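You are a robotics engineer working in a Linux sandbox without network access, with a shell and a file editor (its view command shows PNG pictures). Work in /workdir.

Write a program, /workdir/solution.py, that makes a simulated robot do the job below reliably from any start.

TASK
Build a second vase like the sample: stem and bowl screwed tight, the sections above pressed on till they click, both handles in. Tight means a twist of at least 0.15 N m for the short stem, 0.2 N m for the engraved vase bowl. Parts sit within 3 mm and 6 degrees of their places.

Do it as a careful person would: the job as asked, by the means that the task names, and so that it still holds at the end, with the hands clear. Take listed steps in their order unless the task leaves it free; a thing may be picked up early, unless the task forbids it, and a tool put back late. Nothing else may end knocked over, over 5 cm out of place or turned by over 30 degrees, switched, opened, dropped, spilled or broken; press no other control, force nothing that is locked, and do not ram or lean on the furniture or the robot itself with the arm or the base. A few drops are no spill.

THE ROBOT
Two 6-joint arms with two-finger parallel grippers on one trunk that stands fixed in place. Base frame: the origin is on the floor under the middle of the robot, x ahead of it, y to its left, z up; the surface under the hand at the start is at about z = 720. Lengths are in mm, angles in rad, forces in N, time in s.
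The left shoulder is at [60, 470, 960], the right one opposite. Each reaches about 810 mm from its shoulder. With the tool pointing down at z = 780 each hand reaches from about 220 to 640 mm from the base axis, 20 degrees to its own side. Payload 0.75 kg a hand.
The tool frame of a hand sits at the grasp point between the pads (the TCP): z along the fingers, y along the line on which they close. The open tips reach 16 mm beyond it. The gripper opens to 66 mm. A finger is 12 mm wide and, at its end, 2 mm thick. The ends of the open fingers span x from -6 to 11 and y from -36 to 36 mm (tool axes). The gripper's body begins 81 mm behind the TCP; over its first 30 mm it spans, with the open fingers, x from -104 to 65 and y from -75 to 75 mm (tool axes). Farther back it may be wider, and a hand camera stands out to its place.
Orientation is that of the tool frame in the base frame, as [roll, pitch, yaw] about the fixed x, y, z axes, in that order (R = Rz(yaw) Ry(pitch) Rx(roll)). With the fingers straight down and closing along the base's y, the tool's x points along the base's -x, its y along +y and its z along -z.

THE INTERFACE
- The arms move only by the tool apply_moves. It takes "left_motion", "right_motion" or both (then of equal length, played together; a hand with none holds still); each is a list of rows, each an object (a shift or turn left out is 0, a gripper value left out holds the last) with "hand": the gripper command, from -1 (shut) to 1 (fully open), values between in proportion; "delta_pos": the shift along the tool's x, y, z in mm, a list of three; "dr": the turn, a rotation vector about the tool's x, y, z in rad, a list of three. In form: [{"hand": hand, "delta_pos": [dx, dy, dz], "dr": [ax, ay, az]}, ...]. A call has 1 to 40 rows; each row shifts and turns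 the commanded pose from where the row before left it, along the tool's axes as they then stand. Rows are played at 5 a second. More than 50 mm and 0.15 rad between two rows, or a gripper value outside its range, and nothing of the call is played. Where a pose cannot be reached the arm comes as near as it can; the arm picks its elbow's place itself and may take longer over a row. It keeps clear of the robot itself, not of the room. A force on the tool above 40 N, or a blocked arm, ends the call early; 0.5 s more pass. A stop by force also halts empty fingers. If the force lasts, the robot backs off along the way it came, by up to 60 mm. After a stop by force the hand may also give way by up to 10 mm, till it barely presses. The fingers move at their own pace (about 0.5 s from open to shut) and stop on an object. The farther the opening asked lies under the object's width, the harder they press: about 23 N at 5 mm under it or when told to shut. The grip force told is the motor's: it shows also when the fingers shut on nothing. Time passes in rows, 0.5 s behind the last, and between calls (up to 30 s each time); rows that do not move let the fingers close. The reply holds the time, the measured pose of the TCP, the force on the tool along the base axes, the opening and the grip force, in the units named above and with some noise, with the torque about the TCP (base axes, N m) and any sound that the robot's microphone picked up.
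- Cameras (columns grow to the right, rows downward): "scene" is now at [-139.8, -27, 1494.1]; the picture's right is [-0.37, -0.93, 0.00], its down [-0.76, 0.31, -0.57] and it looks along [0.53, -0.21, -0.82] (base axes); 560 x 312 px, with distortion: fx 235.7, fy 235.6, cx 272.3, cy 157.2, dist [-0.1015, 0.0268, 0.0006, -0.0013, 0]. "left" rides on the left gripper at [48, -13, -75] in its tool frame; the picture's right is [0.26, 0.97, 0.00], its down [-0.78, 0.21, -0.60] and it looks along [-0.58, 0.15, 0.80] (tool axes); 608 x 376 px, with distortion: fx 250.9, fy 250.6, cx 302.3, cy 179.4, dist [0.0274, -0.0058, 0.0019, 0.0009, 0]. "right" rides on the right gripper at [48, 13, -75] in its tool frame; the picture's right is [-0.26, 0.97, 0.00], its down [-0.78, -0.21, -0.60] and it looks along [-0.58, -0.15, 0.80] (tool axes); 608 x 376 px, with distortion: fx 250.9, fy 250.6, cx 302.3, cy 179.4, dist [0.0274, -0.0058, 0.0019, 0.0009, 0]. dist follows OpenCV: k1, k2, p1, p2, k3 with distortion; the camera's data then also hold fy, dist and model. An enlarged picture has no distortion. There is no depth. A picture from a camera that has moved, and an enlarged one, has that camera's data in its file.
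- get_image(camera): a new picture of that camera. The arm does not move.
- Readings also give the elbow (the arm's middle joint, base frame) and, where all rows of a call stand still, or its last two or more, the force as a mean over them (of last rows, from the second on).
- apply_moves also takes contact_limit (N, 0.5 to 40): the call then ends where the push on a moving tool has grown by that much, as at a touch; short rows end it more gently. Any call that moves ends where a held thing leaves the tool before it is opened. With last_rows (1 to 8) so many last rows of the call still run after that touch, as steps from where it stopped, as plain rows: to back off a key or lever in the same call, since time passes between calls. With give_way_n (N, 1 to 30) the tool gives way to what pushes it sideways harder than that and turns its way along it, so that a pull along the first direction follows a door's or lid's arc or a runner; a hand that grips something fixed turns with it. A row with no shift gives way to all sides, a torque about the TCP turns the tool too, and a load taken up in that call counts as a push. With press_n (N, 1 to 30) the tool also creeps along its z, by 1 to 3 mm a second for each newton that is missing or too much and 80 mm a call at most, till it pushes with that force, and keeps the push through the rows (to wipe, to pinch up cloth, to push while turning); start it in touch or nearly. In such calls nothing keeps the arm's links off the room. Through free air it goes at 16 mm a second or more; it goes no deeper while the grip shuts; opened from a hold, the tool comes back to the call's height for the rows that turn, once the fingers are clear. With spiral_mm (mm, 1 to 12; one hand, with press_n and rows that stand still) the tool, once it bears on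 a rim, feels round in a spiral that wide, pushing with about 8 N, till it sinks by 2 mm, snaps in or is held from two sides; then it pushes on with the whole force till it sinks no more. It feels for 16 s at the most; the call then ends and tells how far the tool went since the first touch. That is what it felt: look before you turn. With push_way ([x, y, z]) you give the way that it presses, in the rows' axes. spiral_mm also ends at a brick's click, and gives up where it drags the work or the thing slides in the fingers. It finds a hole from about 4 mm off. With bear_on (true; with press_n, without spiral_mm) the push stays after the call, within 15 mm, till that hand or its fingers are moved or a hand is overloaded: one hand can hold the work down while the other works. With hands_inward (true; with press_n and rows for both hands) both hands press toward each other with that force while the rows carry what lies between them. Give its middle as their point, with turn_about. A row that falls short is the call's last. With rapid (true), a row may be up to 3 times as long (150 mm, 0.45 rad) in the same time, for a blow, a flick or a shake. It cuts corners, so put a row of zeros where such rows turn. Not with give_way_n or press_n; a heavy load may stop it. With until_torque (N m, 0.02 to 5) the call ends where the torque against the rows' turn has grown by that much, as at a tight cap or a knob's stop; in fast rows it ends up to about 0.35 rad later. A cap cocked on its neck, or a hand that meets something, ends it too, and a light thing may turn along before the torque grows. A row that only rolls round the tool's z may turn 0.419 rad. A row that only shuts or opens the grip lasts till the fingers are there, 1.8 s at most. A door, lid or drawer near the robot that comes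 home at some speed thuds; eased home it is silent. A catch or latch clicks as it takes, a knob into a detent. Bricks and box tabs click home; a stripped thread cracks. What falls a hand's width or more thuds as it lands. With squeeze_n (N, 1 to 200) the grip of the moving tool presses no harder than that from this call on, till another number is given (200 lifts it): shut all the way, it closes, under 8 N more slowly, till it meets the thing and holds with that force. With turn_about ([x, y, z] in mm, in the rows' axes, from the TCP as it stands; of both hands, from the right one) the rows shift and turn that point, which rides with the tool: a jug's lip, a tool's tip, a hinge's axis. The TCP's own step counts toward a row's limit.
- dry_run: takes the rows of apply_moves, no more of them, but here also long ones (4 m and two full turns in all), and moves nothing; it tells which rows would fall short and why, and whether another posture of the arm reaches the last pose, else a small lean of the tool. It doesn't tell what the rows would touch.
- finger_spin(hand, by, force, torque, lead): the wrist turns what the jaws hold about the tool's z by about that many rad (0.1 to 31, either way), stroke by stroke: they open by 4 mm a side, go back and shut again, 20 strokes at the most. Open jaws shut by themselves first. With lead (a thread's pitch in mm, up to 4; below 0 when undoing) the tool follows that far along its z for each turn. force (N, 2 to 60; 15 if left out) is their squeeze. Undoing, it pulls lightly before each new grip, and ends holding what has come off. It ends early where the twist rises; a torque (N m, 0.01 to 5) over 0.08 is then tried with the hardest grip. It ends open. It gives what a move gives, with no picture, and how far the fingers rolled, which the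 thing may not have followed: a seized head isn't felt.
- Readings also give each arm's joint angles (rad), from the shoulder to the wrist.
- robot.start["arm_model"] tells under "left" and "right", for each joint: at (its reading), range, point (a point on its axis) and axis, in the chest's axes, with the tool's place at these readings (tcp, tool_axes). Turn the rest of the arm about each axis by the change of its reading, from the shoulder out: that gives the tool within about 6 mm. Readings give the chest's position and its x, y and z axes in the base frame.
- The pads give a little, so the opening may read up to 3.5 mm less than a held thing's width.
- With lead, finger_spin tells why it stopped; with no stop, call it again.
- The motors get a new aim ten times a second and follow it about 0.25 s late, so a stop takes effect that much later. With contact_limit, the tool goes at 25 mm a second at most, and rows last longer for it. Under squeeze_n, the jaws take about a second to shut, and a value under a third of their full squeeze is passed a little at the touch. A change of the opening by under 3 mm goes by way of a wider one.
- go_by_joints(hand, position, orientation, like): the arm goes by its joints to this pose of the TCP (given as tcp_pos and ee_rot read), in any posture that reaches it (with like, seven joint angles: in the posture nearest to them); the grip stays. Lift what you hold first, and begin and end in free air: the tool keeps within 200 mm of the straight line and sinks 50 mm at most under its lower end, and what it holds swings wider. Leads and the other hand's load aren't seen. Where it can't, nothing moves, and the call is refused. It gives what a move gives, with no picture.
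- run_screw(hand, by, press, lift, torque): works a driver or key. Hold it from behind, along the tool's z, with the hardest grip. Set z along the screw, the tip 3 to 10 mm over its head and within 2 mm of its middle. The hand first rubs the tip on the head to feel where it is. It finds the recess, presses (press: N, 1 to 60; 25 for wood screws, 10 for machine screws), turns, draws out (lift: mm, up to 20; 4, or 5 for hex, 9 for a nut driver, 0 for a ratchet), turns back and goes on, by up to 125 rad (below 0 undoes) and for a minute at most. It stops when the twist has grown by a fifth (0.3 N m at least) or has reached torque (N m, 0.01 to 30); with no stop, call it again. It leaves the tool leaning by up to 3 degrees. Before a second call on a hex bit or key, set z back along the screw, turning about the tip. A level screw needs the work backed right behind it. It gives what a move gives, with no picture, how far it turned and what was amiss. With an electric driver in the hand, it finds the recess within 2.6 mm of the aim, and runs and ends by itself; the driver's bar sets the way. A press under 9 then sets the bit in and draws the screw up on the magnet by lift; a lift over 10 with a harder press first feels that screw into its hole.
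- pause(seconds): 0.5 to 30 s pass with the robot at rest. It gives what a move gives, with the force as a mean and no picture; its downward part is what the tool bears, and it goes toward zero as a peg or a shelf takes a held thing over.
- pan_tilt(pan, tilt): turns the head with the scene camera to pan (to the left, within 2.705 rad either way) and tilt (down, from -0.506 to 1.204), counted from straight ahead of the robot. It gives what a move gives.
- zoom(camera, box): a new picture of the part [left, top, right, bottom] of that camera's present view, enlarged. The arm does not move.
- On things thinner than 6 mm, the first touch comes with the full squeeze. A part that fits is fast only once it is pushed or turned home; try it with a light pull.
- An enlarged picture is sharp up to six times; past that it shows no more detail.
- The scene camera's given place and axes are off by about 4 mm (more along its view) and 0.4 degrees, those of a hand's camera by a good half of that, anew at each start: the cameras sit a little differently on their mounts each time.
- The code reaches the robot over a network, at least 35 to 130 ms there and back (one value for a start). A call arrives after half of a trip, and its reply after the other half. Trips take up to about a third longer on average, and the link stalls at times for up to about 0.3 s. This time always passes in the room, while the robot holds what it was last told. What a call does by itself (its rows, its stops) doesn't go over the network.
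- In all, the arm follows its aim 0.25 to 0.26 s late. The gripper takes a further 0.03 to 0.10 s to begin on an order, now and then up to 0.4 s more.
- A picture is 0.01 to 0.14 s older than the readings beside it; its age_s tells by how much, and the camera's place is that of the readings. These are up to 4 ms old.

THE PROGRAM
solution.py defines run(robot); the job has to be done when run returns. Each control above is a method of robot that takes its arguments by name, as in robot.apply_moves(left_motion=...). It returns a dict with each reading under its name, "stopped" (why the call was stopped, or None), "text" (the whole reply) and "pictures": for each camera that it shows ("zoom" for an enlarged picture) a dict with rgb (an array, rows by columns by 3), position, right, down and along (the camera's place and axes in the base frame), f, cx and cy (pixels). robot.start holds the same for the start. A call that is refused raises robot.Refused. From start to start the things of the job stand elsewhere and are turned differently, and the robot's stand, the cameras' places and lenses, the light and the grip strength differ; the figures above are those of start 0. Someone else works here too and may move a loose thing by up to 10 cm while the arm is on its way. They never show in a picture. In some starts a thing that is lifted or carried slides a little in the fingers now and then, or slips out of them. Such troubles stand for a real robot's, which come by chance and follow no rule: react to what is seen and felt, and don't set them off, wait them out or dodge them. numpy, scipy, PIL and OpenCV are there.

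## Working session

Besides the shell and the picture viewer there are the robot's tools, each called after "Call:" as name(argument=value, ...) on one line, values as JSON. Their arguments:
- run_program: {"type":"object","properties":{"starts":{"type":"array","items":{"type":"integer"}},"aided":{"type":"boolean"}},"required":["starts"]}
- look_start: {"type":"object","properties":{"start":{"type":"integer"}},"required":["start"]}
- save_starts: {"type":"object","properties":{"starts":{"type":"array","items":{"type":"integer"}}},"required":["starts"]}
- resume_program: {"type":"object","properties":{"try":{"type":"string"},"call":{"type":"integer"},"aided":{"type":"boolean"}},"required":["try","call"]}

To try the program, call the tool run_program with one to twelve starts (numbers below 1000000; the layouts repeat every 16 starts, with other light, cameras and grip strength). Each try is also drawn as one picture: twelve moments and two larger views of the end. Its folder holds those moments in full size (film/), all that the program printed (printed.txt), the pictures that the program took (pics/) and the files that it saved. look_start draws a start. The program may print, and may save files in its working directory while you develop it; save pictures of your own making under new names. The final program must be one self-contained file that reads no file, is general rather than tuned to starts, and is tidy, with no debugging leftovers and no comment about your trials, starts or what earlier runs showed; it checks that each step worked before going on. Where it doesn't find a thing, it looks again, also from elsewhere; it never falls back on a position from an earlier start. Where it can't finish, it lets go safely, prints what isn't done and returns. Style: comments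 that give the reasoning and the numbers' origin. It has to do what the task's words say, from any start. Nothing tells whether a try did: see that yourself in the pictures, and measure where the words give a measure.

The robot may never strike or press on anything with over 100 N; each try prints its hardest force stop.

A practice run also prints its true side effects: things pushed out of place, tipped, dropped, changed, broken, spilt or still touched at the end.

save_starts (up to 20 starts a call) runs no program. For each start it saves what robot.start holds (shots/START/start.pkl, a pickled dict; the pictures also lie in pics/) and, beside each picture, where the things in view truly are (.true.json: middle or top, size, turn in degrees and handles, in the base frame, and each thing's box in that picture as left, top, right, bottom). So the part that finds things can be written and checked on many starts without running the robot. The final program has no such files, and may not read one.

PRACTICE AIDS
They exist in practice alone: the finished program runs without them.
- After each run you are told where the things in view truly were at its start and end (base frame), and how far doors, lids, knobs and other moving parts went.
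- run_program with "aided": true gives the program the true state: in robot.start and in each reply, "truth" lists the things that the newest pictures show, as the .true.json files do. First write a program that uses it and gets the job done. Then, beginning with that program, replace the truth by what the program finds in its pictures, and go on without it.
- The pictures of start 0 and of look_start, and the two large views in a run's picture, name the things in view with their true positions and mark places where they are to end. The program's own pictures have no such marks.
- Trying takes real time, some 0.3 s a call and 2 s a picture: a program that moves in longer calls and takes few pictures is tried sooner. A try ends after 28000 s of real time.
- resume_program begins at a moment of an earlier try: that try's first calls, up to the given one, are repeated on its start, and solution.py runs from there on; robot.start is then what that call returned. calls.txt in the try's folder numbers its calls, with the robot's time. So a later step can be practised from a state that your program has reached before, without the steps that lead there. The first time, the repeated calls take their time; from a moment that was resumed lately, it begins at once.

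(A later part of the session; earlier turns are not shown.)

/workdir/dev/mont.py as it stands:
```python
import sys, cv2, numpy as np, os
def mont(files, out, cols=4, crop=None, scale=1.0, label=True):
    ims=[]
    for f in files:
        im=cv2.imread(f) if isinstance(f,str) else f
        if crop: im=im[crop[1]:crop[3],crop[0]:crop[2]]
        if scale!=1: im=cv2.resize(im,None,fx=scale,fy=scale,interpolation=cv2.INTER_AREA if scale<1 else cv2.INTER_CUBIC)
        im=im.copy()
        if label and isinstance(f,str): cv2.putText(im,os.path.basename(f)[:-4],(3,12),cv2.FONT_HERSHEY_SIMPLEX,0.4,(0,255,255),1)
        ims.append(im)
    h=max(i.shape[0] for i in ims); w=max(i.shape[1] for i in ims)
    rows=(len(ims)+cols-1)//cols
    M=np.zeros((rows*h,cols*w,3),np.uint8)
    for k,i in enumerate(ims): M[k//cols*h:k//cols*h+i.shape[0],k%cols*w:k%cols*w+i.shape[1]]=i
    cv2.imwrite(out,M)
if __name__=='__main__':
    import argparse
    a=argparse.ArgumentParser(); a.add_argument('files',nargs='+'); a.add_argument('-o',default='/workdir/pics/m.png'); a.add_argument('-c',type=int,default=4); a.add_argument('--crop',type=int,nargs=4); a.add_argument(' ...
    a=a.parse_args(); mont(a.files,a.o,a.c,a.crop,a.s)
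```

```bash
cd /workdir; cat src/e_arm.py
```

```text
# ---------------------------------------------------------------- arms

JOINTS = [0, 1, 3, 4, 5, 6]     # the third of the seven readings is no joint
OPEN = 66.0
# A joint comes to rest at its command + SAG - PLAY after rising and at + SAG + PLAY after
# falling (rad; friction and gravity, measured with steps in free air). Every move refines both.
SAG = 0.001 * vec(0, 18, 9, -0.5, 0.5, 0)
PLAY = 0.001 * vec(5.5, 12.5, 7.5, 2.5, 2.5, 5.5)
SCATTER = 0.001 * vec(1.3, 1.5, 2.2, 2.5, 3.5, 3.0)     # of that rest, from move to move
STIFFNESS = 1000 * vec(43, 265, 227, 10, 37, 10.4)     # N mm per rad that a joint is held off its command
# Balls (centre in the tool frame, radius) that cover the hand: rail, housing, camera, wrist.
HAND_BALLS = np.array([(0, y, -106, 33) for y in (-52, -18, 18, 52)] + [
    (-78, 0, -108, 35), (-42, 0, -122, 25), (51, 0, -79, 25), (0, 0, -152, 35), (0, 0, -200, 42)], float)
# The same for one finger, with y counted outward from its pad.
FINGER_BALLS = np.array([(3.5, 2, 10, 7), (2, 5, -2, 10), (1, 9, -16, 14), (3, 14, -34, 21), (4, 17, -58, 26)], float)


class Chain:
    """The kinematics of one arm, from the robot's own model."""

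    def __init__(self, start, hand):
        model = start['arm_model'][hand]
        chest = frame(start['chest position'], Rotation.from_matrix(np.transpose(start['chest axes'])).as_matrix())
        self.at, self.range = np.array(model['at'])[JOINTS], np.array(model['range'])[JOINTS]
        self.points = apply(chest, np.array(model['point'])[JOINTS])
        self.axes = unit(np.array(model['axis'])[JOINTS] @ chest[:3, :3].T)
        self.tool = chest @ frame(model['tcp'], Rotation.from_matrix(np.transpose(model['tool_axes'])).as_matrix())
        self.shoulder = self.points[1]
        self.upper, self.fore = norm(self.points[2] - self.points[1]), norm(self.points[4] - self.points[2])
        self.wrist = norm(self.tool[:3, 3] - self.points[4])

    def links(self, q):
        """The tool's pose and each joint's point and axis, for one posture or a stack of them."""
        q = np.asarray(q)
        turns = Rotation.from_rotvec(((q - self.at)[..., None] * self.axes).reshape(-1, 3)).as_matrix().reshape(*q.shape, 3, 3)
        R, t = np.broadcast_to(np.eye(3), q.shape[:-1] + (3, 3)), np.zeros(q.shape[:-1] + (3,))
        points, axes = np.empty(q.shape + (3,)), np.empty(q.shape + (3,))
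        for i in range(6):
            points[..., i, :], axes[..., i, :] = R @ self.points[i] + t, R @ self.axes[i]
            R = R @ turns[..., i, :, :]
            t = points[..., i, :] - R @ self.points[i]
        T = np.zeros(q.shape[:-1] + (4, 4))
        T[..., :3, :3], T[..., :3, 3], T[..., 3, 3] = R, t, 1
        return T @ self.tool, points, axes

    def pose(self, q):
        return self.links(q)[0]

    def jacobian(self, q, point=None):
        T, points, axes = self.links(q)
        return T, np.vstack([np.cross(axes, (T[:3, 3] if point is None else point) - points).T, axes.T])

    def solve(self, T, q):
        q = np.array(q, float)
        for _ in range(30):
            now, J = self.jacobian(q)
            error = difference(T, now)
            if norm(error[:3]) < 0.01 and norm(error[3:]) < 5e-5:
                return q
            step = np.linalg.lstsq(J, error, rcond=None)[0]
            q += step * min(1.0, 0.5 / np.abs(step).max())
        return None

    def guess(self, T):
        """An elbow-up posture near the pose T, or None beyond the arm's length."""
        wrist = T[:3, 3] - self.wrist * T[:3, 2] - self.shoulder
        if norm(wrist) > self.upper + self.fore - 2:
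            return None
        half = math.acos(norm(wrist) / (self.upper + self.fore))
        slope = math.atan2(math.hypot(wrist[0], wrist[1]), wrist[2])
        crank = 0.197       # the elbow sits 60 mm ahead of the 300 mm upper arm
        pitch = math.atan2(T[:2, 2] @ unit(wrist[:2]), T[2, 2]) % (2 * math.pi)
        q = vec(heading(wrist) * self.axes[0][2], slope - half - crank, 2 * half + crank, 0, pitch - slope - half, 0)
        across = self.pose(q)[:3, :3].T @ T[:3, 0]
        q[5] = heading(across) * np.sign(self.axes[5] @ self.tool[:3, 2])
        return q


class Arm:
    """One arm: its calibration, and moves that allow for its soft, sticky joints."""

    def __init__(self, cell, hand):
        self.cell, self.hand = cell, hand
        start = cell.robot.start
        self.chain = Chain(start, hand)
        self.offsets, self.base = np.zeros(6), np.zeros(3)      # true = read + offsets, then shifted by base
        self.sightings = []
        self.friction = np.c_[SAG, PLAY]
        self.doubt = np.array([np.diag([sag, 0.2 * play]) ** 2 for sag, play in zip(0.001 + 0.25 * np.abs(SAG), PLAY)])
        self.held = None                # the Body in the fingers, its pose in the tool frame
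        self.take(start)
        self.aim, self.command = self.q.copy(), self.chain.pose(self.q)
        self.mount = self.first_mount = inverse(self.command) @ View(start['pictures'][hand]).told

    def take(self, reply):
        def value(name):
            return reply[f'{self.hand}_{name}']
        read = frame(value('tcp_pos'), Rotation.from_euler('xyz', value('ee_rot')).as_matrix())
        # Joints are read in steps of 0.1 degree, the TCP to 0.1 mm: together they tell more than either.
        q = np.array(value('joint angles'))[JOINTS]
        T, J = self.chain.jacobian(q)
        weight = vec(0.15, 0.15, 0.15, 0.002, 0.002, 0.002) ** -2.0
        self.q = q + np.linalg.solve(J.T @ (J * weight[:, None]) + np.eye(6) / 0.0006 ** 2, J.T @ (weight * difference(read, T)))
        self.gap, self.force, self.torque = value('finger_gap'), np.array(value('wrist_force')), np.array(value('ft_torque'))

    # -- where the tool truly is

    def tool_at(self, q):
        return frame(self.base) @ self.chain.pose(np.asarray(q) + self.offsets)

    @property
    def tool(self):
        return self.tool_at(self.q)

    def posture(self, T, near=None):
        """The joint readings that put the tool truly at T; None if out of reach or near a singular posture."""
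        T = frame(-self.base) @ T
        q = self.chain.guess(T) if near is None else near + self.offsets
        q = None if q is None else self.chain.solve(T, q)
        if q is None:
            return None
        q = q - self.offsets
        within = (q > self.chain.range[:, 0] + 0.06).all() and (q < self.chain.range[:, 1] - 0.06).all()
        return q if within and q[2] > 0.36 and q[4] > 0.25 and abs(q[3]) < 1.5 else None

    def learn(self, camera, cov):
        """Adds a sighting of the hand camera's true pose; refits joint offsets, base and mount to all sightings."""
        self.sightings.append((self.q.copy(), camera, cov + np.diag([0.7] * 3 + [0.002] * 3) ** 2))
        prior = np.diag(vec(0.02, 0.02, 0.03, 0.06, 0.06, 0.08, 6, 6, 4, 0.5, 0.5, 0.4, 0.003, 0.003, 0.003) ** -2.0)
        x = np.r_[self.offsets, self.base, difference(self.mount, self.first_mount)]
        for _ in range(4):
            normal, right = prior.copy(), -prior @ x
            for q, seen, spread in self.sightings:
                tool = self.chain.pose(q + x[:6])
                expected = tool @ twist(x[9:], self.first_mount[:3, 3]) @ self.first_mount
                J = np.c_[self.chain.jacobian(q + x[:6], expected[:3, 3])[1], np.eye(6)[:, :3], np.kron(np.eye(2), tool[:3, :3])]
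                error = difference(seen, shifted(expected, x[6:9]))
                weight = np.linalg.inv(spread)
                weight /= max(1.0, error @ weight @ error / 20) if len(self.sightings) > 2 else 1.0
                normal += J.T @ weight @ J
                right += J.T @ weight @ error
            x = x + np.linalg.solve(normal, right)
        self.offsets, self.base = x[:6], x[6:9]
        self.mount = twist(x[9:], self.first_mount[:3, 3]) @ self.first_mount

    # -- keeping clear

    def balls(self, q, gap=None):
        """Centres (..., n, 3) and radii of balls that cover the hand, what it holds and the forearm."""
        gap = self.gap if gap is None else gap
        balls = [(FINGER_BALLS + [0, gap / 2, 0, 0]) * [1, side, 1, 1] for side in (1, -1)] + [HAND_BALLS]
        if self.held is not None:
            balls.append(np.c_[apply(self.held.pose, self.held.shape.balls[:, :3]), self.held.shape.balls[:, 3]])
        balls = np.vstack(balls)
        T, points, _ = self.chain.links(np.asarray(q) + self.offsets)
        centres = balls[:, :3] @ np.swapaxes(T[..., :3, :3], -1, -2) + T[..., None, :3, 3]
        share = vec(0.2, 0.36, 0.55, 0.78, 1.0)[:, None]
        forearm = points[..., 4:5, :] * (1 - share) + points[..., 2:3, :] * share
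        return np.concatenate([centres, forearm], -2) + self.base, np.r_[balls[:, 3], 52, 50, 35, 35, 50]

    def clearance(self, q, posts, gap=None, table=True):
        """The least distance to the posts (x, y, radius, top), the table and the other arm."""
        centres, radii = self.balls(q, gap)
        posts = np.reshape(posts, (-1, 4))
        side = np.linalg.norm(centres[..., None, :2] - posts[:, :2], axis=-1) - posts[:, 2]
        above = centres[..., None, 2] - posts[:, 3]
        room = np.hypot(np.maximum(side, 0), np.maximum(above, 0)) + np.minimum(np.maximum(side, above), 0)
        room = room.min(-1, initial=1e3)
        if table:
            room = np.minimum(room, centres[..., 2] - TABLE)
        others, sizes = self.other.balls(self.other.q)
        apart = (np.linalg.norm(centres[..., None, :] - others, axis=-1) - sizes).min(-1) - 15
        return (np.minimum(room, apart) - radii).min(-1)

    @property
    def other(self):
        return self.cell.arms['left' if self.hand == 'right' else 'right']

    def between(self, a, b, step=12.0):
        """Postures from a (left out) to b, straight in the joints and about `step` mm apart."""
        sweep = np.abs(b - a) @ vec(550, 550, 450, 200, 200, 110)
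        count = int(0.7 * sweep / step) + 1
        return a + (b - a) * (np.arange(1, count + 1) / count)[:, None]

    def route(self, goal, posts):
        """Postures that lead to the goal, well clear of everything; None if there is no way."""
        ends = self.clearance(np.array([self.q, goal]), posts)

        def free(a, b, margin):
            path = self.between(a, b, 20.0)
            # Near its two ends a route may be as close to things as those ends are.
            away = [np.abs(path - end) @ vec(550, 550, 450, 200, 200, 110) for end in (self.q, goal)]
            need = np.minimum(margin, np.minimum(ends[0] - 2 + 0.12 * away[0], ends[1] - 2 + 0.12 * away[1]))
            return (self.clearance(path, posts) > need).all()

        random = np.random.default_rng(0)
        for margin in (35.0, 22.0):
            if free(self.q, goal, margin):
                return [goal]
            vias = []
            for _ in range(260):
                # Vias lie round the direct way, mostly raised or drawn in toward the shoulder.
                via = self.q + (goal - self.q) * np.clip(random.uniform(-0.3, 1.3) + random.normal(0, 0.3, 6), 0, 1)
                via += random.uniform(0, 1) * (vec(0, -0.5, 0.3, 0, 0.1, 0) + random.normal(0, 1, 6) * vec(0.2, 0.3, 0.4, 0, 0.3, 0.3))
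                if (via > self.chain.range[:, 0] + 0.1).all() and (via < self.chain.range[:, 1] - 0.1).all() \
                        and via[4] > 0.3 and 0.4 < via[2] < 2.6 and self.tool_at(via)[2, 2] < -0.6:
                    vias.append(via)
            vias.sort(key=lambda v: norm(v - self.q) + norm(v - goal))
            first, last = [], []
            for via in vias:
                if self.clearance(via, posts) < margin:
                    continue
                leaves, arrives = free(self.q, via, margin), free(via, goal, margin)
                if leaves and arrives:
                    return [via, goal]
                if leaves or arrives:
                    (first if leaves else last).append(via)
            for a, b in sorted(((a, b) for a in first[:14] for b in last[:14]), key=lambda pair: norm(pair[0] - pair[1])):
                if free(a, b, margin):
                    return [a, b, goal]
        return None

    # -- moving

    def play(self, poses, opening=None, **options):
        """Plays commanded poses as rows. The robot rounds rows to 0.1 mm and 0.01 degree, so they are rounded here."""
        rows = []
        for k, T in enumerate(poses):
            D = inverse(self.command) @ T
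            shift, turn = D[:3, 3].round(1), np.radians(np.degrees(rotvec(D[:3, :3])).round(2))
            self.command = self.command @ frame(shift, rot(turn))
            rows.append({'delta_pos': shift.tolist(), 'dr': turn.tolist()})
            if (len(poses) - 1 - k) % 4 == 0:
                aim = self.chain.solve(self.command, self.aim)
                self.aim = self.aim if aim is None else aim
        if opening is not None:
            rows[0]['hand'] = float(np.clip(2 * opening / OPEN - 1, -1, 1))
        for i in range(0, len(rows), 40):
            reply = self.cell.call('apply_moves', **{self.hand + '_motion': rows[i:i + 40]}, **options)
            if reply['stopped']:
                break
        return reply

    def shift(self, by, step=2.0, rest=0, **options):
        """Shifts the command without turning it: such rows scatter by 0.3 mm, rows that turn by 1 mm."""
        count = int(norm(by) / step) + 1
        return self.play([shifted(self.command, np.array(by) * min(k / count, 1)) for k in range(1, count + rest + 1)], **options)

    def send(self, aims, **options):
        """Plays commanded postures, split where a row would be too long."""
        poses = [self.command]
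        for before, aim in zip([self.aim] + list(aims), aims):
            D = inverse(poses[-1]) @ self.chain.pose(aim)
            count = int(max(norm(D[:3, 3]) / 42, norm(rotvec(D[:3, :3])) / 0.135)) + 1
            poses += list(self.chain.pose(before + (aim - before) * (np.arange(1, count + 1) / count)[:, None]))
        return self.play(poses[1:], **options)

    def follow(self, path, **options):
        """Takes the joints along a path of readings; each command leads its joint by the friction."""
        path = np.vstack([self.q, path])
        sag, play = self.friction.T
        slack, aims, run = np.clip(self.q - self.aim, sag - play, sag + play), [], np.zeros(6)
        for before, q in zip(path, path[1:]):
            way = np.sign(q - before) * (np.abs(q - before) > 1e-4)
            run = np.where(way * run < 0, 0, run) + way * np.abs(q - before)
            wanted = np.where(way != 0, sag - way * play, slack)
            if np.abs(wanted - slack).max() > 0.008:    # take up the play first, so that all joints start together
                aims.append(before - wanted)
            slack = wanted
            aims.append(q - slack)
        reply = self.send(aims + aims[-1:], **options)
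        if not reply['stopped']:
            self.note_friction(run, norm((path[-1] - path[0])[1:3]))
        return reply

    def note_friction(self, run, distance):
        """A Kalman step for sag and play of each joint that has just run one way."""
        self.doubt[:, 0, 0] += (0.6 * SAG * distance) ** 2 + 0.0004 ** 2
        for joint in np.flatnonzero(np.abs(run) > 0.005):
            row, doubt = vec(1, -np.sign(run[joint])), self.doubt[joint]
            gain = doubt @ row / (row @ doubt @ row + SCATTER[joint] ** 2)
            surprise = self.q[joint] - self.aim[joint] - row @ self.friction[joint]
            self.friction[joint] += gain * np.clip(surprise, -0.012, 0.012)
            self.doubt[joint] -= np.outer(gain, row @ doubt)

    def resync(self):
        """Sets the command anew where the arm stands, after a call that moved it by itself."""
        T = self.chain.pose(self.q - self.friction[:, 0])
        position, angles = T[:3, 3].round(1), Rotation.from_matrix(T[:3, :3]).as_euler('xyz').round(3)
        self.cell.call('go_by_joints', hand=self.hand, position=position.tolist(), orientation=angles.tolist(),
                       like=np.insert(self.q, 2, 0).tolist())
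        self.command = frame(position, Rotation.from_euler('xyz', angles).as_matrix())
        self.aim = self.chain.solve(self.command, self.q)

    def travel(self, goal, posts, **options):
        """Goes round the posts to a posture."""
        route = self.route(goal, posts)
        if route is None:
            return None
        path = [self.q]
        for via in route:
            leg = self.between(path[-1], via, 22.0 if self.held is not None else 34.0)
            ease = np.linspace(0, 1, len(leg) + 3)[1:]
            path += list(path[-1] + (via - path[-1]) * (0.5 * ease + 0.5 * np.sin(ease * math.pi / 2) ** 2)[:, None])
        return self.follow(path[1:], **options)

    def line(self, T, step):
        """Postures along the straight way to the pose T; None if one is out of reach."""
        start = self.tool
        way = difference(T, start)
        count = int(max(norm(way[:3]), 150 * norm(way[3:])) / step) + 1
        path = [self.q]
        for k in range(1, count + 1):
            path.append(self.posture(twist(way * k / count, start[:3, 3]) @ start, path[-1]))
            if path[-1] is None:
                return None
        return path[1:]

    def glide(self, T, step=10.0, **options):
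        path = self.line(T, step)
        return None if path is None else self.follow(path, **options)

    def settle(self, T, point=(0, 0, 0), within=0.4):
        """Brings a point of the tool (tool frame) to its place at the pose T, ready to go on straight down.

        The joints come in from the side on which they will go on, so that no play is left to take up.
        """
        q = self.posture(T, self.q)
        if q is None:
            return False
        J = self.chain.jacobian(q + self.offsets)[1]
        way = np.sign(np.linalg.solve(J, vec(0, 0, -1, 0, 0, 0))[:3]) * [0, 1, 1] + [1, 0, 0]
        lead = way * vec(0.005, 0.007, 0.014)
        lead = np.r_[lead, np.linalg.solve(J[3:, 3:], -J[3:, :3] @ lead)]
        for _ in range(4):
            self.follow([q - 1.7 * lead, q - lead])
            for share in (0.55, 0.8, 0.9, 0.9):
                self.shift(share * (apply(T, point) - apply(self.tool, point)), 4.0)
                error = apply(T, point) - apply(self.tool, point)
                if norm(error[:2]) < within and abs(error[2]) < 1.0:
                    return True
        return norm(error[:2]) < 2 * within

    def grip(self, opening, **options):
        return self.play([self.command] * 4, opening, **options)

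    def pushing(self, q, force, point):
        """The command that, with the joints held at q, presses with a force (N, base axes) at a point."""
        J = self.chain.jacobian(q + self.offsets, point - self.base)[1]
        return q - self.friction[:, 0] + J[:3].T @ force / STIFFNESS

    def ramp(self, aim, rows, rest=0, **options):
        return self.send([self.aim + (aim - self.aim) * min(k / rows, 1) for k in range(1, rows + rest + 1)], **options)
```

```bash
cd /workdir; cat src/f_cell.py dev/dcell.py dev/ckpt.py
```

```text
# ---------------------------------------------------------------- the cell

class Trouble(Exception):
    """A step that could not be done."""


def facing(P, towards, lean=0.0, turn=0.0):
    """A tool pose whose fingers lean from straight down toward a heading; its camera is behind them."""
    return frame(P, rot(UP * towards) @ rot([0, -lean, 0]) @ DOWN @ rot([0, 0, turn]))


class Cell:
    """The robot with its cameras, and what is known of the things on the table."""

    def __init__(self, robot):
        self.robot, self.arms, self.heard = robot, {}, ''
        self.lenses = {name: View(picture) for name, picture in robot.start['pictures'].items()}
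        self.greys = {}         # the table's colour in each camera
        self.loose = {}         # name: Body, for what stands on the table
        self.fixed = []         # posts (x, y, radius, top) round what is not to be touched
        self.built = []         # names of the sections on the new vase
        self.vase, self.vase_cov = None, None
        for hand in ('left', 'right'):
            self.arms[hand] = Arm(self, hand)
        for arm in self.arms.values():
            arm.resync()

    def call(self, name, **options):
        reply = getattr(self.robot, name)(**options)
        if 'left_tcp_pos' in reply:
            for arm in self.arms.values():
                arm.take(reply)
        self.heard += ''.join(line for line in reply['text'].splitlines() if 'heard' in line)
        return reply

    def look(self, camera, at=None, span=30.0):
        """A picture; with `at`, enlarged so that it reaches about `span` mm above and below that point."""
        lens, arm = self.lenses[camera], self.arms.get(camera)
        if arm is not None:
            lens.pose = arm.tool @ arm.mount
        if at is None:
            picture = self.call('get_image', camera=camera)['pictures'][camera]
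        else:
            half = np.clip(span * lens.scale(at) / lens.size[1], 1 / 12, 1 / 2) * lens.size
            middle = np.clip(lens.project(at), half, lens.size - half)
            corners = [int(round(v)) for v in (*(middle - half), *(middle + half))]
            picture = self.call('zoom', camera=camera, box=corners)['pictures']['zoom']
        if camera not in self.greys:
            self.greys[camera] = np.median(np.float32(picture['rgb'])[:120].reshape(-1, 3), axis=0)
        view = View(picture, None if arm is None else lens.pose, self.greys[camera])
        lens.pose = view.pose
        return view

    # -- what stands where

    def seat(self, count=None):
        """The height at which the section after the first `count` ones rests."""
        return sum(SHAPES[name].seat for name in ORDER[:len(self.built) if count is None else count])

    def sections(self, mover=None):
        return [Body(SHAPES[name], self.vase @ frame([0, 0, self.seat(k)]), mover) for k, name in enumerate(self.built)]

    def hands(self, drawn=None):
        return [Body(fingers(arm.gap), arm.tool, drawn=arm is drawn) for arm in self.arms.values()]

    def bystanders(self, but=None):
        return [Body(body.shape, body.pose, drawn=False) for name, body in self.loose.items() if name != but]

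    def posts(self, but=None):
        bodies = [body for name, body in self.loose.items() if name != but] + (self.sections() if but != 'vase' else [])
        return self.fixed + [(*body.pose[:2, 3], body.shape.radius, body.pose[2, 3] + body.shape.height) for body in bodies]

    def go(self, arm, T, **options):
        q = arm.posture(T)
        return q is not None and arm.travel(q, self.posts(), **options) is not None

    def park(self, arm):
        side = np.sign(arm.chain.shoulder[1])
        self.go(arm, facing([280, 500 * side, 1080], 0.13 * side, 0.1))

    # -- calibration

    def find_mount(self, arm, views):
        """The camera's place on the hand, from where it sees the open fingers."""
        camera, poses = Mover(arm.mount[:3, 3], spread(2.5, 0.003)), [view.pose for view in views]
        for view in views:
            view.pose = arm.first_mount
        fit([(view, camera) for view in views], [Body(fingers(arm.gap), np.eye(4))], (5, 4, 3, 2, 1.5, 1, 0.7))
        arm.mount = arm.first_mount = views[0].pose
        for view, pose in zip(views, poses):
            view.pose = pose

    def sight(self, arm):
        """Finds the hand camera's true pose from the parts that it sees."""
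        view = self.look(arm.hand)
        if not arm.sightings:
            self.find_mount(arm, [view])
        bodies, expected, best = list(self.loose.values()), arm.tool @ arm.mount, None
        scene = bodies + self.hands()
        for roll in np.radians(np.arange(-8, 9, 2) if not arm.sightings else (-2, 0, 2)):
            view.pose = expected @ frame(R=rot([0, 0, roll]))
            shift, score = best_shift(view, bodies, scene, 40 if len(arm.sightings) < 3 else 20)
            if best is None or score > best[0]:
                best = score, view.pose @ frame(R=rot([shift[1] / 280, -shift[0] / 280, 0]))
        view.pose = best[1]
        camera = Mover(view.eye, spread(10, 0.05))
        counts, shares = np.transpose(fit([(view, camera)], scene, (10, 8, 6, 4, 3, 2, 1.5, 1)))
        if counts @ shares > max(0.5 * counts.sum(), 80):
            arm.learn(view.pose, 2 * camera.cov)

    def calibrate(self, arm):
        """Sights the parts from postures that differ in every joint."""
        places = np.array([body.pose[:3, 3] for body in self.loose.values()])
        random = np.random.default_rng(1)
        for turn, lean in ((0, 0.1), (1.2, 0.0), (-1.2, 0.3), (0, 0.5), (0.6, -0.1), (-0.6, 0.1)):
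            best = None
            for _ in range(60):
                P = vec(*(places.mean(0)[:2] + random.normal(0, 110, 2)), random.uniform(850, 940))
                T = facing(P, heading(P - arm.chain.shoulder), lean, turn)
                q = arm.posture(T)
                if q is None or q[2] > 2.4 or arm.clearance(q, self.posts()) < 45:
                    continue
                rays = places - apply(T, arm.mount[:3, 3])
                seen = np.sum((unit(rays) @ T[:3, :3] @ unit(vec(-0.3, 0, 0.95)) > 0.92) / np.linalg.norm(rays, axis=1))
                if best is None or seen > best[0]:
                    best = seen, q
            if best is not None and arm.travel(best[1], self.posts()):
                self.sight(arm)

    # -- watching from the side

    def watch(self, arm, P, across, keep=125.0):
        """Puts the arm's camera where it sees P from the side, if it can along the heading `across`."""
        posts, natural, choices = self.posts() + [(*P[:2], keep, 2000)], heading(P - arm.chain.shoulder), []
        ray = unit(vec(-0.42, 0.1 * np.sign(arm.chain.shoulder[1]), 0.9))     # passes between the open fingers
        for aside in (0, -0.2, 0.2, -0.4, 0.4):
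            for slope in (0.1, 0.25, 0.4, 0.55):
                for far in (240, 270, 300, 340):
                    T = facing([0, 0, 0], natural + aside, math.pi / 2 - slope - 0.44)
                    q = arm.posture(shifted(T, P - apply(T, arm.mount[:3, 3] + far * ray)))
                    if q is not None and q[2] < 2.5 and arm.clearance(q, posts) > 15:
                        choices.append((far / 100 + 2 * slope + 0.5 * abs(aside) + 2 * abs(wrap(natural + aside - across, math.pi)), q))
        return any(arm.travel(q, self.posts()) for _, q in sorted(choices, key=lambda choice: choice[0])[:5])

import sys
np.set_printoptions(precision=2, suppress=True, linewidth=200)
NAMES={'vase foot':'foot','black foot bead':'bead','short stem':'stem','engraved vase bowl':'bowl','copper band':'band','lugged shoulder':'shoulder','copper collar':'collar','black neck':'neck','round knop':'knop','fluted mouth':'mouth'}
STD = ('time_s', 'left_', 'right_', 'chest', 'head pan')
def extra(r): return ' | '.join(l for l in r['text'].split('\n') if not l.startswith(STD) and 'joints allow' not in l)
class DCell(Cell):
    def __init__(s, robot):
        s.ncalls = 0; s.rec = []; s.true = {}; s.tag = ''; s.note(robot.start.get('truth'))
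        Cell.__init__(s, robot)
    def note(s, truth):
        for t in truth or []: s.true[NAMES.get(t['name'], t['name'])] = t
    def call(s, name, **kw):
        s.ncalls += 1; r = Cell.call(s, name, **kw); s.r = r; s.note(r.get('truth'))
        if 'left_tcp_pos' in r and extra(r): print('   #', s.ncalls, name, extra(r))
        return r
    def look(s, camera, at=None, span=30.):
        v = Cell.look(s, camera, at, span); p = s.r['pictures']
        s.rec.append(dict(tag=sys._getframe(1).f_code.co_name + ' ' + s.tag, camera=camera, pic=p.get('zoom') or p[camera], pose=v.pose, table=s.greys[camera], tools={h: a.tool for h, a in s.arms.items()}, gaps={h: a.gap for h, a in s.arms.items()}, truth=s.r.get('truth'), view=None))
        v.index = len(s.rec) - 1
        return v
    def mark(s, v, bodies):
        pts = [Outline(v, b, bodies, 7) for b in bodies if b.drawn]
        s.rec[v.index]['dots'] = [(o.uv, o.rim) for o in pts]; s.rec[v.index]['fitpose'] = v.pose
    def save(s): pickle.dump(s.rec, open('rec.pkl', 'wb'))
    def from_truth(s):
        for n in ORDER:
            t = s.true[n]; s.loose[n] = Body(SHAPES[n], frame([*t['centre'][:2], TABLE], rot(UP * math.radians(t['yaw']))))
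        c = s.true['sample vase']['centre']; b = s.true['handle block']['centre']
        s.fixed = [(c[0], c[1], 60, 950), (c[0], c[1], 32, 1010), (c[0] - 80, c[1] - 20, 42, 750), (b[0], b[1], 56, 816), (c[0] + 259, c[1] + 495, 100, 850)]

import pickle, io, base64, zlib
def _registry(robot):
    reg = {'robot': robot}
    reg.update({'class ' + k: v for k, v in globals().items() if isinstance(v, type) and v.__module__ == Arm.__module__})
    reg.update({'shape ' + k: v for k, v in SHAPES.items()})
    reg.update({'const ' + k: v for k, v in globals().items() if isinstance(v, Shape)})
    return reg
def checkpoint(cell, name):
    ids = {id(v): k for k, v in _registry(cell.robot).items()}
    keep = {k: cell.__dict__.pop(k) for k in ('rec', 'r') if k in cell.__dict__}
    class P(pickle.Pickler):
        def persistent_id(s, o):
            if isinstance(o, np.ndarray) and o.size > 100000: return 'blank %s' % ' '.join(map(str, o.shape))
            return ids.get(id(o))
    f = io.BytesIO(); P(f).dump(cell); cell.__dict__.update(keep)
    open('ck_%s.txt' % name, 'w').write('STATE = %r\n' % base64.b64encode(zlib.compress(f.getvalue())).decode())
    print('checkpoint', name, 'call', cell.ncalls)
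def restore(robot):
    reg = _registry(robot)
    class U(pickle.Unpickler):
        def persistent_load(s, k): return np.zeros([int(x) for x in k.split()[1:]], np.float32) if k.startswith('blank') else reg[k]
    cell = U(io.BytesIO(zlib.decompress(base64.b64decode(STATE)))).load(); cell.rec = []
    return cell
```

```bash
cd /workdir; cat dev/job0.py dev/x5.py dev/x8.py dev/show.py dev/lib.py
```

```text
GRIP = dict(foot=28, bead=3.5, stem=11, bowl=40, band=4, shoulder=4, collar=4, neck=10, knop=7, mouth=37)   # height of the tips
class Job(DCell):
    def locate(s, arm, name):
        b = s.loose[name]; mid = apply(b.pose, [0, 0, b.shape.height / 2]); s.tag = name
        v = s.look(arm.hand, mid, max(b.shape.radius, b.shape.height / 2) + 14)
        scene = [b] + s.bystanders(name) + s.hands()
        sh, sc = best_shift(v, [b], scene, 7 * v.scale(mid))
        d = v.pose[:3, :2] @ sh / v.scale(mid); ray = unit(mid - v.eye); b.pose = shifted(b.pose, d - ray * d[2] / ray[2])
        m = b.mover = Mover(mid, spread((4, 4, 0.8), (0.004, 0.004, 0.06)))
        q = fit([(v, None)], scene, (3, 2, 1.2, 0.8, 0.5)); s.mark(v, scene)
        b.pose = m.motion @ b.pose; b.mover = None
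        print('locate', name, q[0], (b.pose[:3, 3] - [*s.true[name]['centre'][:2], TABLE]).round(1))
        return m.cov
    def pick(s, arm, name, lean=0., turn=0., x=1.5):
        b = s.loose[name]
        def grasp():
            P = apply(b.pose, [0, 0, GRIP[name]])
            return facing(P, heading(P - arm.chain.shoulder), lean, turn) @ frame([-x, 0, -16])
        if not s.go(arm, grasp() @ frame([0, 0, -48]), opening=OPEN): print('no way', name); return False
        s.locate(arm, name)
        T = grasp(); top = max(b.shape.height - GRIP[name] + 3, 8)
        if name in ('stem', 'bowl'):
            arm.settle(T @ frame([0, 0, -top]), within=0.5); arm.shift([0, 0, -top], 4)
            arm.shift(T[:3, 3] - arm.tool[:3, 3])
        else:
            arm.glide(T @ frame([0, 0, -top]), 8)
            arm.shift(np.r_[(T @ frame([0, 0, -top]))[:2, 3] - arm.tool[:2, 3], 0])
            arm.glide(T, 5)
            if abs(T[2, 3] - arm.tool[2, 3]) > 1: arm.shift(T[:3, 3] - arm.tool[:3, 3])
        e = difference(T, arm.tool)
        arm.grip(0)
        arm.held = Body(b.shape, inverse(arm.tool) @ b.pose); arm.held.pose[1, 3] = 0; del s.loose[name]
        print('gripped', name, 'gap', arm.gap, 'err', e[:3].round(1), np.degrees(e[3:]).round(1), 'held', arm.held.pose[:3, 3])
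        arm.glide(shifted(arm.tool, [0, 0, 60]), 8)
        return True
    def observe(s, arm, slack=0.3):
        side = arm.other; top = apply(s.vase, [0, 0, s.seat()])
        cov = s.vase_cov + spread(slack, 0.002)
        vm = Mover(top, cov); bodies = s.sections(vm); focus = bodies[-2:]; hm = None
        if arm.held is not None:
            pose = arm.tool @ arm.held.pose; sh = arm.held.shape; mid = apply(pose, [0, 0, sh.height / 2])
            hm = Mover(mid, spread(2, 0.04)); held = Body(sh, pose, hm); bodies.append(held)
            own = s.look(arm.hand, (mid + top) / 2, max(sh.radius, 20) + 16)
            at = (mid + top) / 2; span = max(sh.radius, (mid[2] - top[2] + sh.height / 2) / 2 + 16)
        else:
            own = s.look(arm.hand, top, 48); at = top; span = 50
        sv = s.look(side.hand, at, span)
        scene = bodies + s.hands(arm) + s.bystanders()
        shift, sc = best_shift(sv, [b for b in scene if b.drawn], scene, 8 * sv.scale(at))
        sv.pose = shifted(sv.pose, -sv.pose[:3, :2] @ shift / sv.scale(at))
        cam = Mover(at, spread(3, 0.008))
        q = fit([(own, None), (sv, cam)], scene, (2.5, 1.5, 1, 0.7, 0.5))
        s.mark(own, scene); s.mark(sv, scene)
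        s.vase = vm.motion @ s.vase; s.vase_cov = vm.cov
        txt = 'observe %s vase %s cam %s' % (' '.join('%d:%.2f' % x for x in q[max(len(bodies) - 3, 0):len(bodies) + 2] if x[0]), vm.x[:3], (sv.pose[:3, :2] @ shift / sv.scale(at) - cam.x[:3]).round(1))
        if hm is not None:
            arm.held.pose = inverse(arm.tool) @ hm.motion @ held.pose
            rel = inverse(s.vase @ frame([0, 0, s.seat()])) @ arm.tool @ arm.held.pose
            txt += ' held %s %s rel %s tilt %.1f' % (hm.x[:3], np.degrees(hm.x[3:5]).round(1), s.vase[:3, :3] @ rel[:3, 3], math.degrees(math.acos(min(rel[2, 2], 1))))
        print(txt)
    def over(s, arm, R, height, keep=False):
        """Tool pose, turned like R, with the held part `height` above its seat."""
        if not keep: R = rot(swing(R @ arm.held.pose[:3, 2], s.vase[:3, 2])) @ R
        return frame(apply(s.vase, [0, 0, s.seat() + height]) - R @ arm.held.pose[:3, 3], R)
    def state(s, arm, tag):
        P = apply(arm.tool, arm.held.pose[:3, 3]) if arm.held is not None else arm.tool[:3, 3]
        print('  ', tag, P - apply(s.vase, [0, 0, s.seat()]), 'F', arm.force, 'T', arm.torque, 'lag', (1000 * (arm.q - arm.aim)).round(0), 'gap', arm.gap)
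    def align(s, arm, turn=0., keep=False):
        last = SHAPES[s.built[-1]]; depth = last.height - last.seat if s.built[-1] != 'bead' else 11.1
        R = facing([0, 0, 0], heading(s.vase[:3, 3] - arm.chain.shoulder), 0, turn)[:3, :3]
        s.go(arm, s.over(arm, R, depth + 22, keep))
        arm.glide(s.over(arm, R, depth + 12, keep), 5)
        s.observe(arm)
        for k in range(2):
            n = s.ncalls; ok = arm.settle(s.over(arm, R, depth + 2.5, keep), arm.held.pose[:3, 3]); print('   settle', ok, s.ncalls - n)
            s.observe(arm, 0.15)
            e = s.over(arm, R, depth + 2.5, keep) @ arm.held.pose; e = e[:3, 3] - apply(arm.tool, arm.held.pose[:3, 3])
            if norm(e[:2]) < 0.6: break
        return depth
    def roll(s, arm, angle, rate=0.4, **kw):
        n = int(abs(angle) / rate) + 1
        return arm.play([arm.command @ frame(R=rot([0, 0, angle * k / n])) for k in range(1, n + 1)], **kw)
    def press(s, arm, F, rows=4, q=None):
        P = apply(arm.tool, arm.held.pose[:3, 3]) if arm.held is not None else apply(arm.tool, [3.5, 0, 16])
        return arm.ramp(arm.pushing(arm.q if q is None else q, vec(0, 0, -F), P), rows, 1)
    def turn(s, arm, angle, rate=0.14, sink=0., **kw):
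        n = int(abs(angle) / rate) + 1; P = arm.held.pose[:3, 3] * [1, 1, 0]
        return arm.play([shifted(arm.command @ twist(vec(0, 0, 0, 0, 0, angle * k / n), P), [0, 0, -sink * k / n]) for k in range(1, n + 1)], **kw)
    def yaws(s, names):
        print('   yaw', [(n, s.true[n]['yaw'], s.true[n]['centre']) for n in names])
    def regrip(s, arm, name, tip, x=3.5, turn=-2.7):
        s.press(arm, 0); P = arm.tool @ arm.held.pose; sh = arm.held.shape
        arm.grip(min(2 * sh.radius + 14, 66))
        def pose(): at = apply(P, [0, 0, tip]); return facing(at, heading(at - arm.chain.shoulder), 0, turn) @ frame([-x, 0, -16])
        T = pose(); a = abs(arm.q[5] - arm.posture(T)[5])
        if a > 0.3: s.turn(arm, -a)
        arm.glide(T, 3); arm.held.pose = inverse(arm.tool) @ P
        s.observe(arm, 1.0); P = arm.tool @ arm.held.pose; T = pose()
        for k in range(4):
            e = difference(T, arm.tool)
            if norm(e[:2]) < 0.8 and abs(e[2]) < 0.6: break
            arm.shift(e[:3])
        e = difference(T, arm.tool); arm.grip(0); arm.held.pose = inverse(arm.tool) @ P; print('   regrip', k, 'err', e[:3], 'gap', arm.gap)
    def screw(s, arm, name, forces, tip, below):
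        for k, F in enumerate(forces):
            s.regrip(arm, name, tip)
            s.press(arm, F); s.state(arm, 'press')
            for j in range(3):
                s.turn(arm, 1.8, sink=0.4); s.state(arm, 'roll')
            s.observe(arm, 1.0); s.yaws(below + [name]); print('   held', arm.held.pose[:3, 3])

def run(robot):
    c = Job(robot); a = c.arms['left']; b = c.arms['right']
    try:
        c.from_truth(); c.park(b)
        c.calibrate(b) if False else None
        c.calibrate(a); c.park(a); c.calibrate(b); c.park(b)
        for arm in (a, b): print('cal', len(arm.sightings), np.degrees(arm.offsets).round(1), arm.base.round(1), difference(arm.mount, arm.first_mount)[:3].round(1))
        checkpoint(c, 'cal')
        f = c.loose['foot']; P = f.pose[:3, 3]; hd = heading(P - a.chain.shoulder)
        c.watch(b, P + [0, 0, 45], hd + math.pi / 2)
        c.go(a, facing(P + [0, 0, 85], hd)); c.vase_cov = c.locate(a, 'foot') + spread(0.3, 0.003)
        c.vase = c.loose.pop('foot').pose; c.built = ['foot']; c.tag = 'foot'
        c.observe(a)
        c.pick(a, 'bead'); c.tag = 'bead'
        d = c.align(a)
        for k in range(6):
            a.shift([0, 0, -4.2], 1.5); c.state(a, 'down')
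        c.observe(a)
        a.grip(50); a.held = None; c.built.append('bead'); a.glide(shifted(a.tool, [0, 0, 45]), 8); c.observe(a, 1.0)
        checkpoint(c, 'bead')
        c.pick(a, 'stem', x=0.5); c.tag = 'stem'
        d = c.align(a, -2.6, True)
        checkpoint(c, 'stem0')
        for k in range(4):
            a.shift([0, 0, -1.5], 1.5); c.state(a, 'down')
        c.observe(a)
    finally:
        c.save()

def run(robot):
    c = restore(robot); a = c.arms['left']; b = c.arms['right']
    try:
        a.shift([0, 0, -10.5], 1.5); c.state(a, 'down'); c.yaws(['foot', 'stem', 'bowl'])
        c.screw(a, 'bowl', (12, 12, 12, 26), 51.2, ['foot', 'stem'])
        c.press(a, 0); a.grip(66); a.held = None; c.built.append('bowl'); a.glide(shifted(a.tool, [0, 0, 45]), 8); c.observe(a, 1.0)
        c.yaws(['foot', 'stem', 'bowl'])
        checkpoint(c, 'bowl')
        c.watch(b, c.vase[:3, 3] + [0, 0, 120], heading(c.vase[:3, 3] - a.chain.shoulder) + math.pi / 2)
        c.pick(a, 'band', x=3.5); c.tag = 'band'
        d = c.align(a)
        checkpoint(c, 'band0')
        for k in range(3): a.shift([0, 0, -3.], 1.5); c.state(a, 'down')
        for F in (6, 9, 12, 15, 18): c.press(a, F, 2); c.state(a, 'press %d' % F)
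        c.observe(a)
    finally:
        c.save()
import pickle,sys,cv2,numpy as np
sys.path.insert(0,'/workdir/dev')
from mont import mont
import glob,re
run=glob.glob('/workdir/runs/%s_*'%sys.argv[1])[0]
R=pickle.load(open(run+'/rec.pkl','rb'))
pat=sys.argv[2]; cols=int(sys.argv[3]) if len(sys.argv)>3 else 3; sc=float(sys.argv[4]) if len(sys.argv)>4 else 1
ims=[]
for i,r in enumerate(R):
    if re.search(pat,'#%d %s'%(i,r['tag'])):
        im=r['pic']['rgb'][:,:,::-1]
        im=np.ascontiguousarray(im)
        for uv,rim in r.get('dots',[]) if len(sys.argv)<6 else []:
            for p,k in zip(uv,rim): cv2.circle(im,tuple(int(x) for x in p*16),14,(0,255,0) if k else (255,0,255),-1,cv2.LINE_AA,4)
        if r['camera']!='scene': im=im[::-1,::-1]
        im=cv2.resize(np.ascontiguousarray(im),None,fx=sc,fy=sc,interpolation=cv2.INTER_AREA); cv2.putText(im,'%d %s'%(i,r['tag']),(3,12),0,0.45,(0,255,255),1); ims.append(im)
print(len(ims)); mont(ims,'/workdir/pics/m.png',cols)
import os,glob,sys,pickle,json
_src=''.join(open(f).read() for f in sorted(glob.glob('/workdir/src/[a-z]_*.py')))
exec(compile(_src,'/workdir/dev/_all.py','exec')); open('/workdir/dev/_all.py','w').write(_src)
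sys.path.insert(0,'/workdir/dev')
from mont import mont
np.set_printoptions(precision=2,suppress=True,linewidth=200)
NAMES={'vase foot':'foot','black foot bead':'bead','short stem':'stem','engraved vase bowl':'bowl','copper band':'band','lugged shoulder':'shoulder','copper collar':'collar','black neck':'neck','round knop':'knop','fluted mouth':'mouth'}
def truth_bodies(truth):
    out={}
    for t in truth:
        if t['name'] in NAMES:
            n=NAMES[t['name']]; out[n]=Body(SHAPES[n],frame([t['centre'][0],t['centre'][1],TABLE],rot(UP*math.radians(t['yaw']))))
    return out
def draw(view,bodies,S=1,pixels=4,crop=None):
    im=np.clip(view.rgb,0,255).astype(np.uint8)[:,:,::-1].copy()
    if S!=1: im=cv2.resize(im,None,fx=S,fy=S,interpolation=cv2.INTER_CUBIC)
    for b in bodies:
        if not b.drawn: continue
        o=Outline(view,b,bodies,pixels)
        for uv,rim in zip(o.uv,o.rim):
            cv2.circle(im,tuple(int(x) for x in ((uv+0.5)*S-0.5)*16),14,(0,255,0) if rim else (255,0,255),-1,cv2.LINE_AA,4)
    if crop is not None:
        c=view.project(crop[0])*S; h=crop[1]
        im=cv2.getRectSubPix(im,(2*h,2*h),(float(int(c[0])),float(int(c[1]))))
    return im
def mkview(pic,pose=None,table=None):
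    rgb=np.float32(pic['rgb'])
    return View(pic,pose,np.median(rgb[:len(rgb)*2//3].reshape(-1,3),axis=0) if table is None else table)
def loadpic(f):
    p=json.load(open(f+'.json')); p['rgb']=cv2.imread(f+'.png')[:,:,::-1].copy(); return p
def stack_bodies(T,mover=None,upto=10):
    z=0;out=[]
    for n in ORDER[:upto]:
        out.append(Body(SHAPES[n],T@frame([0,0,z]),mover)); z+=SHAPES[n].seat
    return out
```

```bash
cd /workdir; ls runs runs/021_start12; tail -50 runs/021_start12/printed.txt; python3 dev/show.py 021 '.' 4 0.55
```

```text
runs:
002_start1
003_start0
004_start0
005_start0
006_start7
007_start1
008_start8
009_start6
010_start6
011_start6
012_start6
013_start12
014_start12
015_start12
016_start12
017_start12
018_start12
019_start12
020_start12
021_start12

runs/021_start12:
calls.txt
ck_band0.txt
ck_bowl.txt
film
film.png
pics
printed.txt
rec.pkl
solution.py
   roll [-1.13 -0.68  2.26] F [ 1.7 -2.4  9. ] T [0.18 0.07 0.1 ] lag [ 3.  5. -7.  1. -1.  8.] gap 51.9
observe 32:0.41 153:0.90 883:0.95 202:0.64 vase [-0.58 -0.4  -0.16] cam [-0.4 -0.3 -2.5] held [0.15 0.07 0.88] [ 0.4 -0.6] rel [-0.08  0.    3.3 ] tilt 0.1
   yaw [('foot', -118.0, [363.0, 136.0, 741.0]), ('stem', 106.0, [363.0, 136.0, 772.0]), ('bowl', -168.0, [363.0, 136.0, 813.0])]
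   held [ 3.   -0.05 65.9 ]
observe 34:0.41 147:0.89 887:0.94 216:0.72 vase [-0.24  0.52  0.23] cam [-0.6 -0.7 -2.6] held [-0.08  0.24 -0.01] [ 0.4 -0.2] rel [-0.03 -0.02  3.32] tilt 0.3
   regrip 3 err [ 0.55 -0.6   2.99] gap 56.2
   press [-0.15 -0.06  2.63] F [ 0.7 -1.5  6.8] T [-0.1  -0.1   0.07] lag [-1.  1. -3.  3. -5.  0.] gap 56.2
   roll [-2.59  0.41  1.99] F [-0.8 -0.8  6. ] T [-0.04  0.04  0.08] lag [ 3. -1.  1.  2. -2. 11.] gap 56.2
   roll [-3.9  -0.09  1.21] F [-3.7  0.5 11.1] T [-0.04  0.07  0.14] lag [ 5.  2. -2.  4.  4. 14.] gap 56.2
   roll [-4.41  0.5   0.64] F [-0.5  1.5 11.8] T [0.16 0.03 0.11] lag [ 5.  2. -3.  4.  7.  6.] gap 56.2
observe 53:0.15 135:0.36 865:0.96 224:0.96 vase [-1.57  1.01  1.42] cam [-0.3 -0.2 -2.6] held [ 0.34 -0.33  1.31] [-0.5 -0.7] rel [-2.16 -1.06  0.52] tilt 0.1
   yaw [('foot', -126.0, [359.0, 136.0, 741.0]), ('stem', 98.0, [359.0, 136.0, 772.0]), ('bowl', -123.0, [360.0, 136.0, 812.0])]
   held [ 4.83  0.37 62.67]
observe 38:0.34 136:0.40 917:0.94 221:0.71 vase [-2.02 -0.71  1.43] cam [-0.4 -0.4 -2.5] held [-0.13  0.07 -0.2 ] [ 0.1 -0.4] rel [-0.23 -0.17 -0.89] tilt 0.4
   regrip 3 err [ 0.2   0.19 -1.01] gap 52.2
   press [-0.04 -0.18 -1.04] F [1.1 0.  7.9] T [-0.08  0.07  0.  ] lag [-1.  0. -4.  1. -2.  1.] gap 52.2
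   roll [-0.28  0.27 -1.29] F [ 0.4 -1.2  6.2] T [ 0.09 -0.01  0.07] lag [-1. -2. -1.  1. -4.  9.] gap 52.2
   roll [-1.62  0.36 -1.75] F [-1.5 -0.4  7.2] T [-0.09 -0.08  0.09] lag [ 0. -1. -2.  2.  0.  6.] gap 52.2
   roll [-1.58  0.15 -2.44] F [-1.3  0.6 11.2] T [ 0.09 -0.02  0.08] lag [ 2.  1. -6. -1.  4.  7.] gap 52.2
observe 33:0.45 118:0.32 946:0.95 220:0.76 vase [-1.82 -0.37  0.25] cam [-0.5 -0.6 -2.4] held [-0.26 -0.06 -0.01] [-0.1 -0. ] rel [-0.01  0.43 -2.7 ] tilt 0.4
   yaw [('foot', -129.0, [358.0, 137.0, 741.0]), ('stem', 94.0, [358.0, 137.0, 772.0]), ('bowl', -71.0, [358.0, 137.0, 811.0])]
   held [ 2.42  0.24 68.32]
observe 30:0.40 119:0.34 924:0.93 230:0.68 vase [ 0.04  0.74 -0.32] cam [-0.5 -0.7 -2.6] held [0.02 0.34 0.03] [ 0.1 -0.5] rel [-0.07 -0.04 -2.31] tilt 0.2
   regrip 2 err [-0.11  0.15 -0.52] gap 52.1
   press [-0.12  0.22 -4.59] F [ 2.7 -4.6 17.2] T [-0.07  0.12 -0.06] lag [  1. -20. -16.   1. -11.   1.] gap 52.1
   roll [-0.05  0.79 -4.94] F [ 1.6 -3.1 16.8] T [ 0.04 -0.04  0.12] lag [ -1. -20. -17.   3.  -9.   7.] gap 52.1
   roll [ 2.14  4.58 -4.97] F [ 0.9  1.4 20.5] T [ 0.01 -0.23  0.4 ] lag [ -7. -19. -21.  -5.   1.  20.] gap 52.1
   roll [-0.74  1.73 -5.3 ] F [ 0.8  0.5 20.8] T [-0.01 -0.13  0.4 ] lag [ -1. -20. -19.   1.  -1.  17.] gap 52.1
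observe 37:0.24 110:0.22 913:0.95 203:0.91 vase [-0.41  1.13  1.46] cam [-0.8 -0.2 -2.5] held [ 0.1  -0.07  2.22] [-0.4 -0.5] rel [ 0.    0.32 -4.55] tilt 0.3
   yaw [('foot', 88.0, [357.0, 139.0, 741.0]), ('stem', -53.0, [357.0, 139.0, 772.0]), ('bowl', -19.0, [357.0, 139.0, 810.0])]
   held [ 3.53  0.34 65.63]
observe 881:0.94 244:0.69 vase [-0.38  0.98 -3.99] cam [-0.7 -1.1 -2.8]
   yaw [('foot', 88.0, [357.0, 139.0, 741.0]), ('stem', -53.0, [357.0, 139.0, 772.0]), ('bowl', -19.0, [357.0, 139.0, 810.0])]
checkpoint bowl call 261
locate band (734, 0.8760217983651226) [ 0.9 -1.  -0.7]
gripped band gap 58.0 err [-1.5  1.6 -0.5] [ 0.   0.3 -0.3] held [ 6.45  0.   20.42]
observe 697:0.88 1133:0.88 276:0.75 vase [ 0.33  0.47 -0.55] cam [-0.5 -0.6 -2.1] held [ 0.7  -0.09 -0.25] [-0.1 -0. ] rel [ 0.28 -0.59 17.32] tilt 0.4
   settle True 9
observe 492:0.92 1192:0.88 295:0.79 vase [ 0.12 -0.1   0.17] cam [-0.2 -0.9 -2.2] held [ 0.02 -0.01 -0.06] [ 0.  -0.1] rel [ 0.04 -0.23  7.59] tilt 0.3
checkpoint band0 call 284
   down [ 0.25 -0.67  6.22] F [0.9 0.2 0.8] T [ 0.04 -0.03 -0.05] lag [ -8.  10.  -2.   2.   7. -10.] gap 57.9
   down [-0.12 -0.47  3.32] F [-0.3 -0.6  0.7] T [ 0.05  0.03 -0.04] lag [ -8.   8.   1.   2.   5. -10.] gap 57.9
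   down [-0.   -0.57  1.2 ] F [0.7 1.3 2.7] T [0.01 0.08 0.  ] lag [-8.  8. -2.  2.  9. -8.] gap 57.9
   press 6 [-0.15 -0.35  1.07] F [-0.1 -0.5  2.4] T [-0.04 -0.05  0.02] lag [-1.  9.  6. -1. -0.  0.] gap 57.9
   # 289 apply_moves heard: snap
   press 9 [-0.04 -0.29  0.7 ] F [ 1.4 -0.2  1.7] T [ 0.01  0.01 -0.03] lag [-1.  4.  3. -2. -2.  0.] gap 57.9
   press 12 [ 0.17 -0.19 -0.23] F [ 0.2 -0.7  7.7] T [-0.08  0.09  0.  ] lag [-2.  1. -1. -2. -1.  0.] gap 57.9
   press 15 [ 0.17 -0.19 -0.23] F [-0.3  0.3 10.7] T [-0.02  0.12  0.  ] lag [-1. -6. -5. -2.  1.  0.] gap 57.9
   press 18 [ 0.22 -0.18 -0.22] F [ 0.7  0.1 13.6] T [ 0.1  -0.05  0.01] lag [ -2. -11.  -9.  -1.   1.  -2.] gap 57.9
observe 243:0.75 1112:0.88 307:0.80 vase [ 0.08 -0.26 -0.3 ] cam [-0.2 -0.4 -2.1] held [-0.04  0.01 -0.01] [-0.2 -0.1] rel [0.13 0.05 0.06] tilt 0.1
25
```

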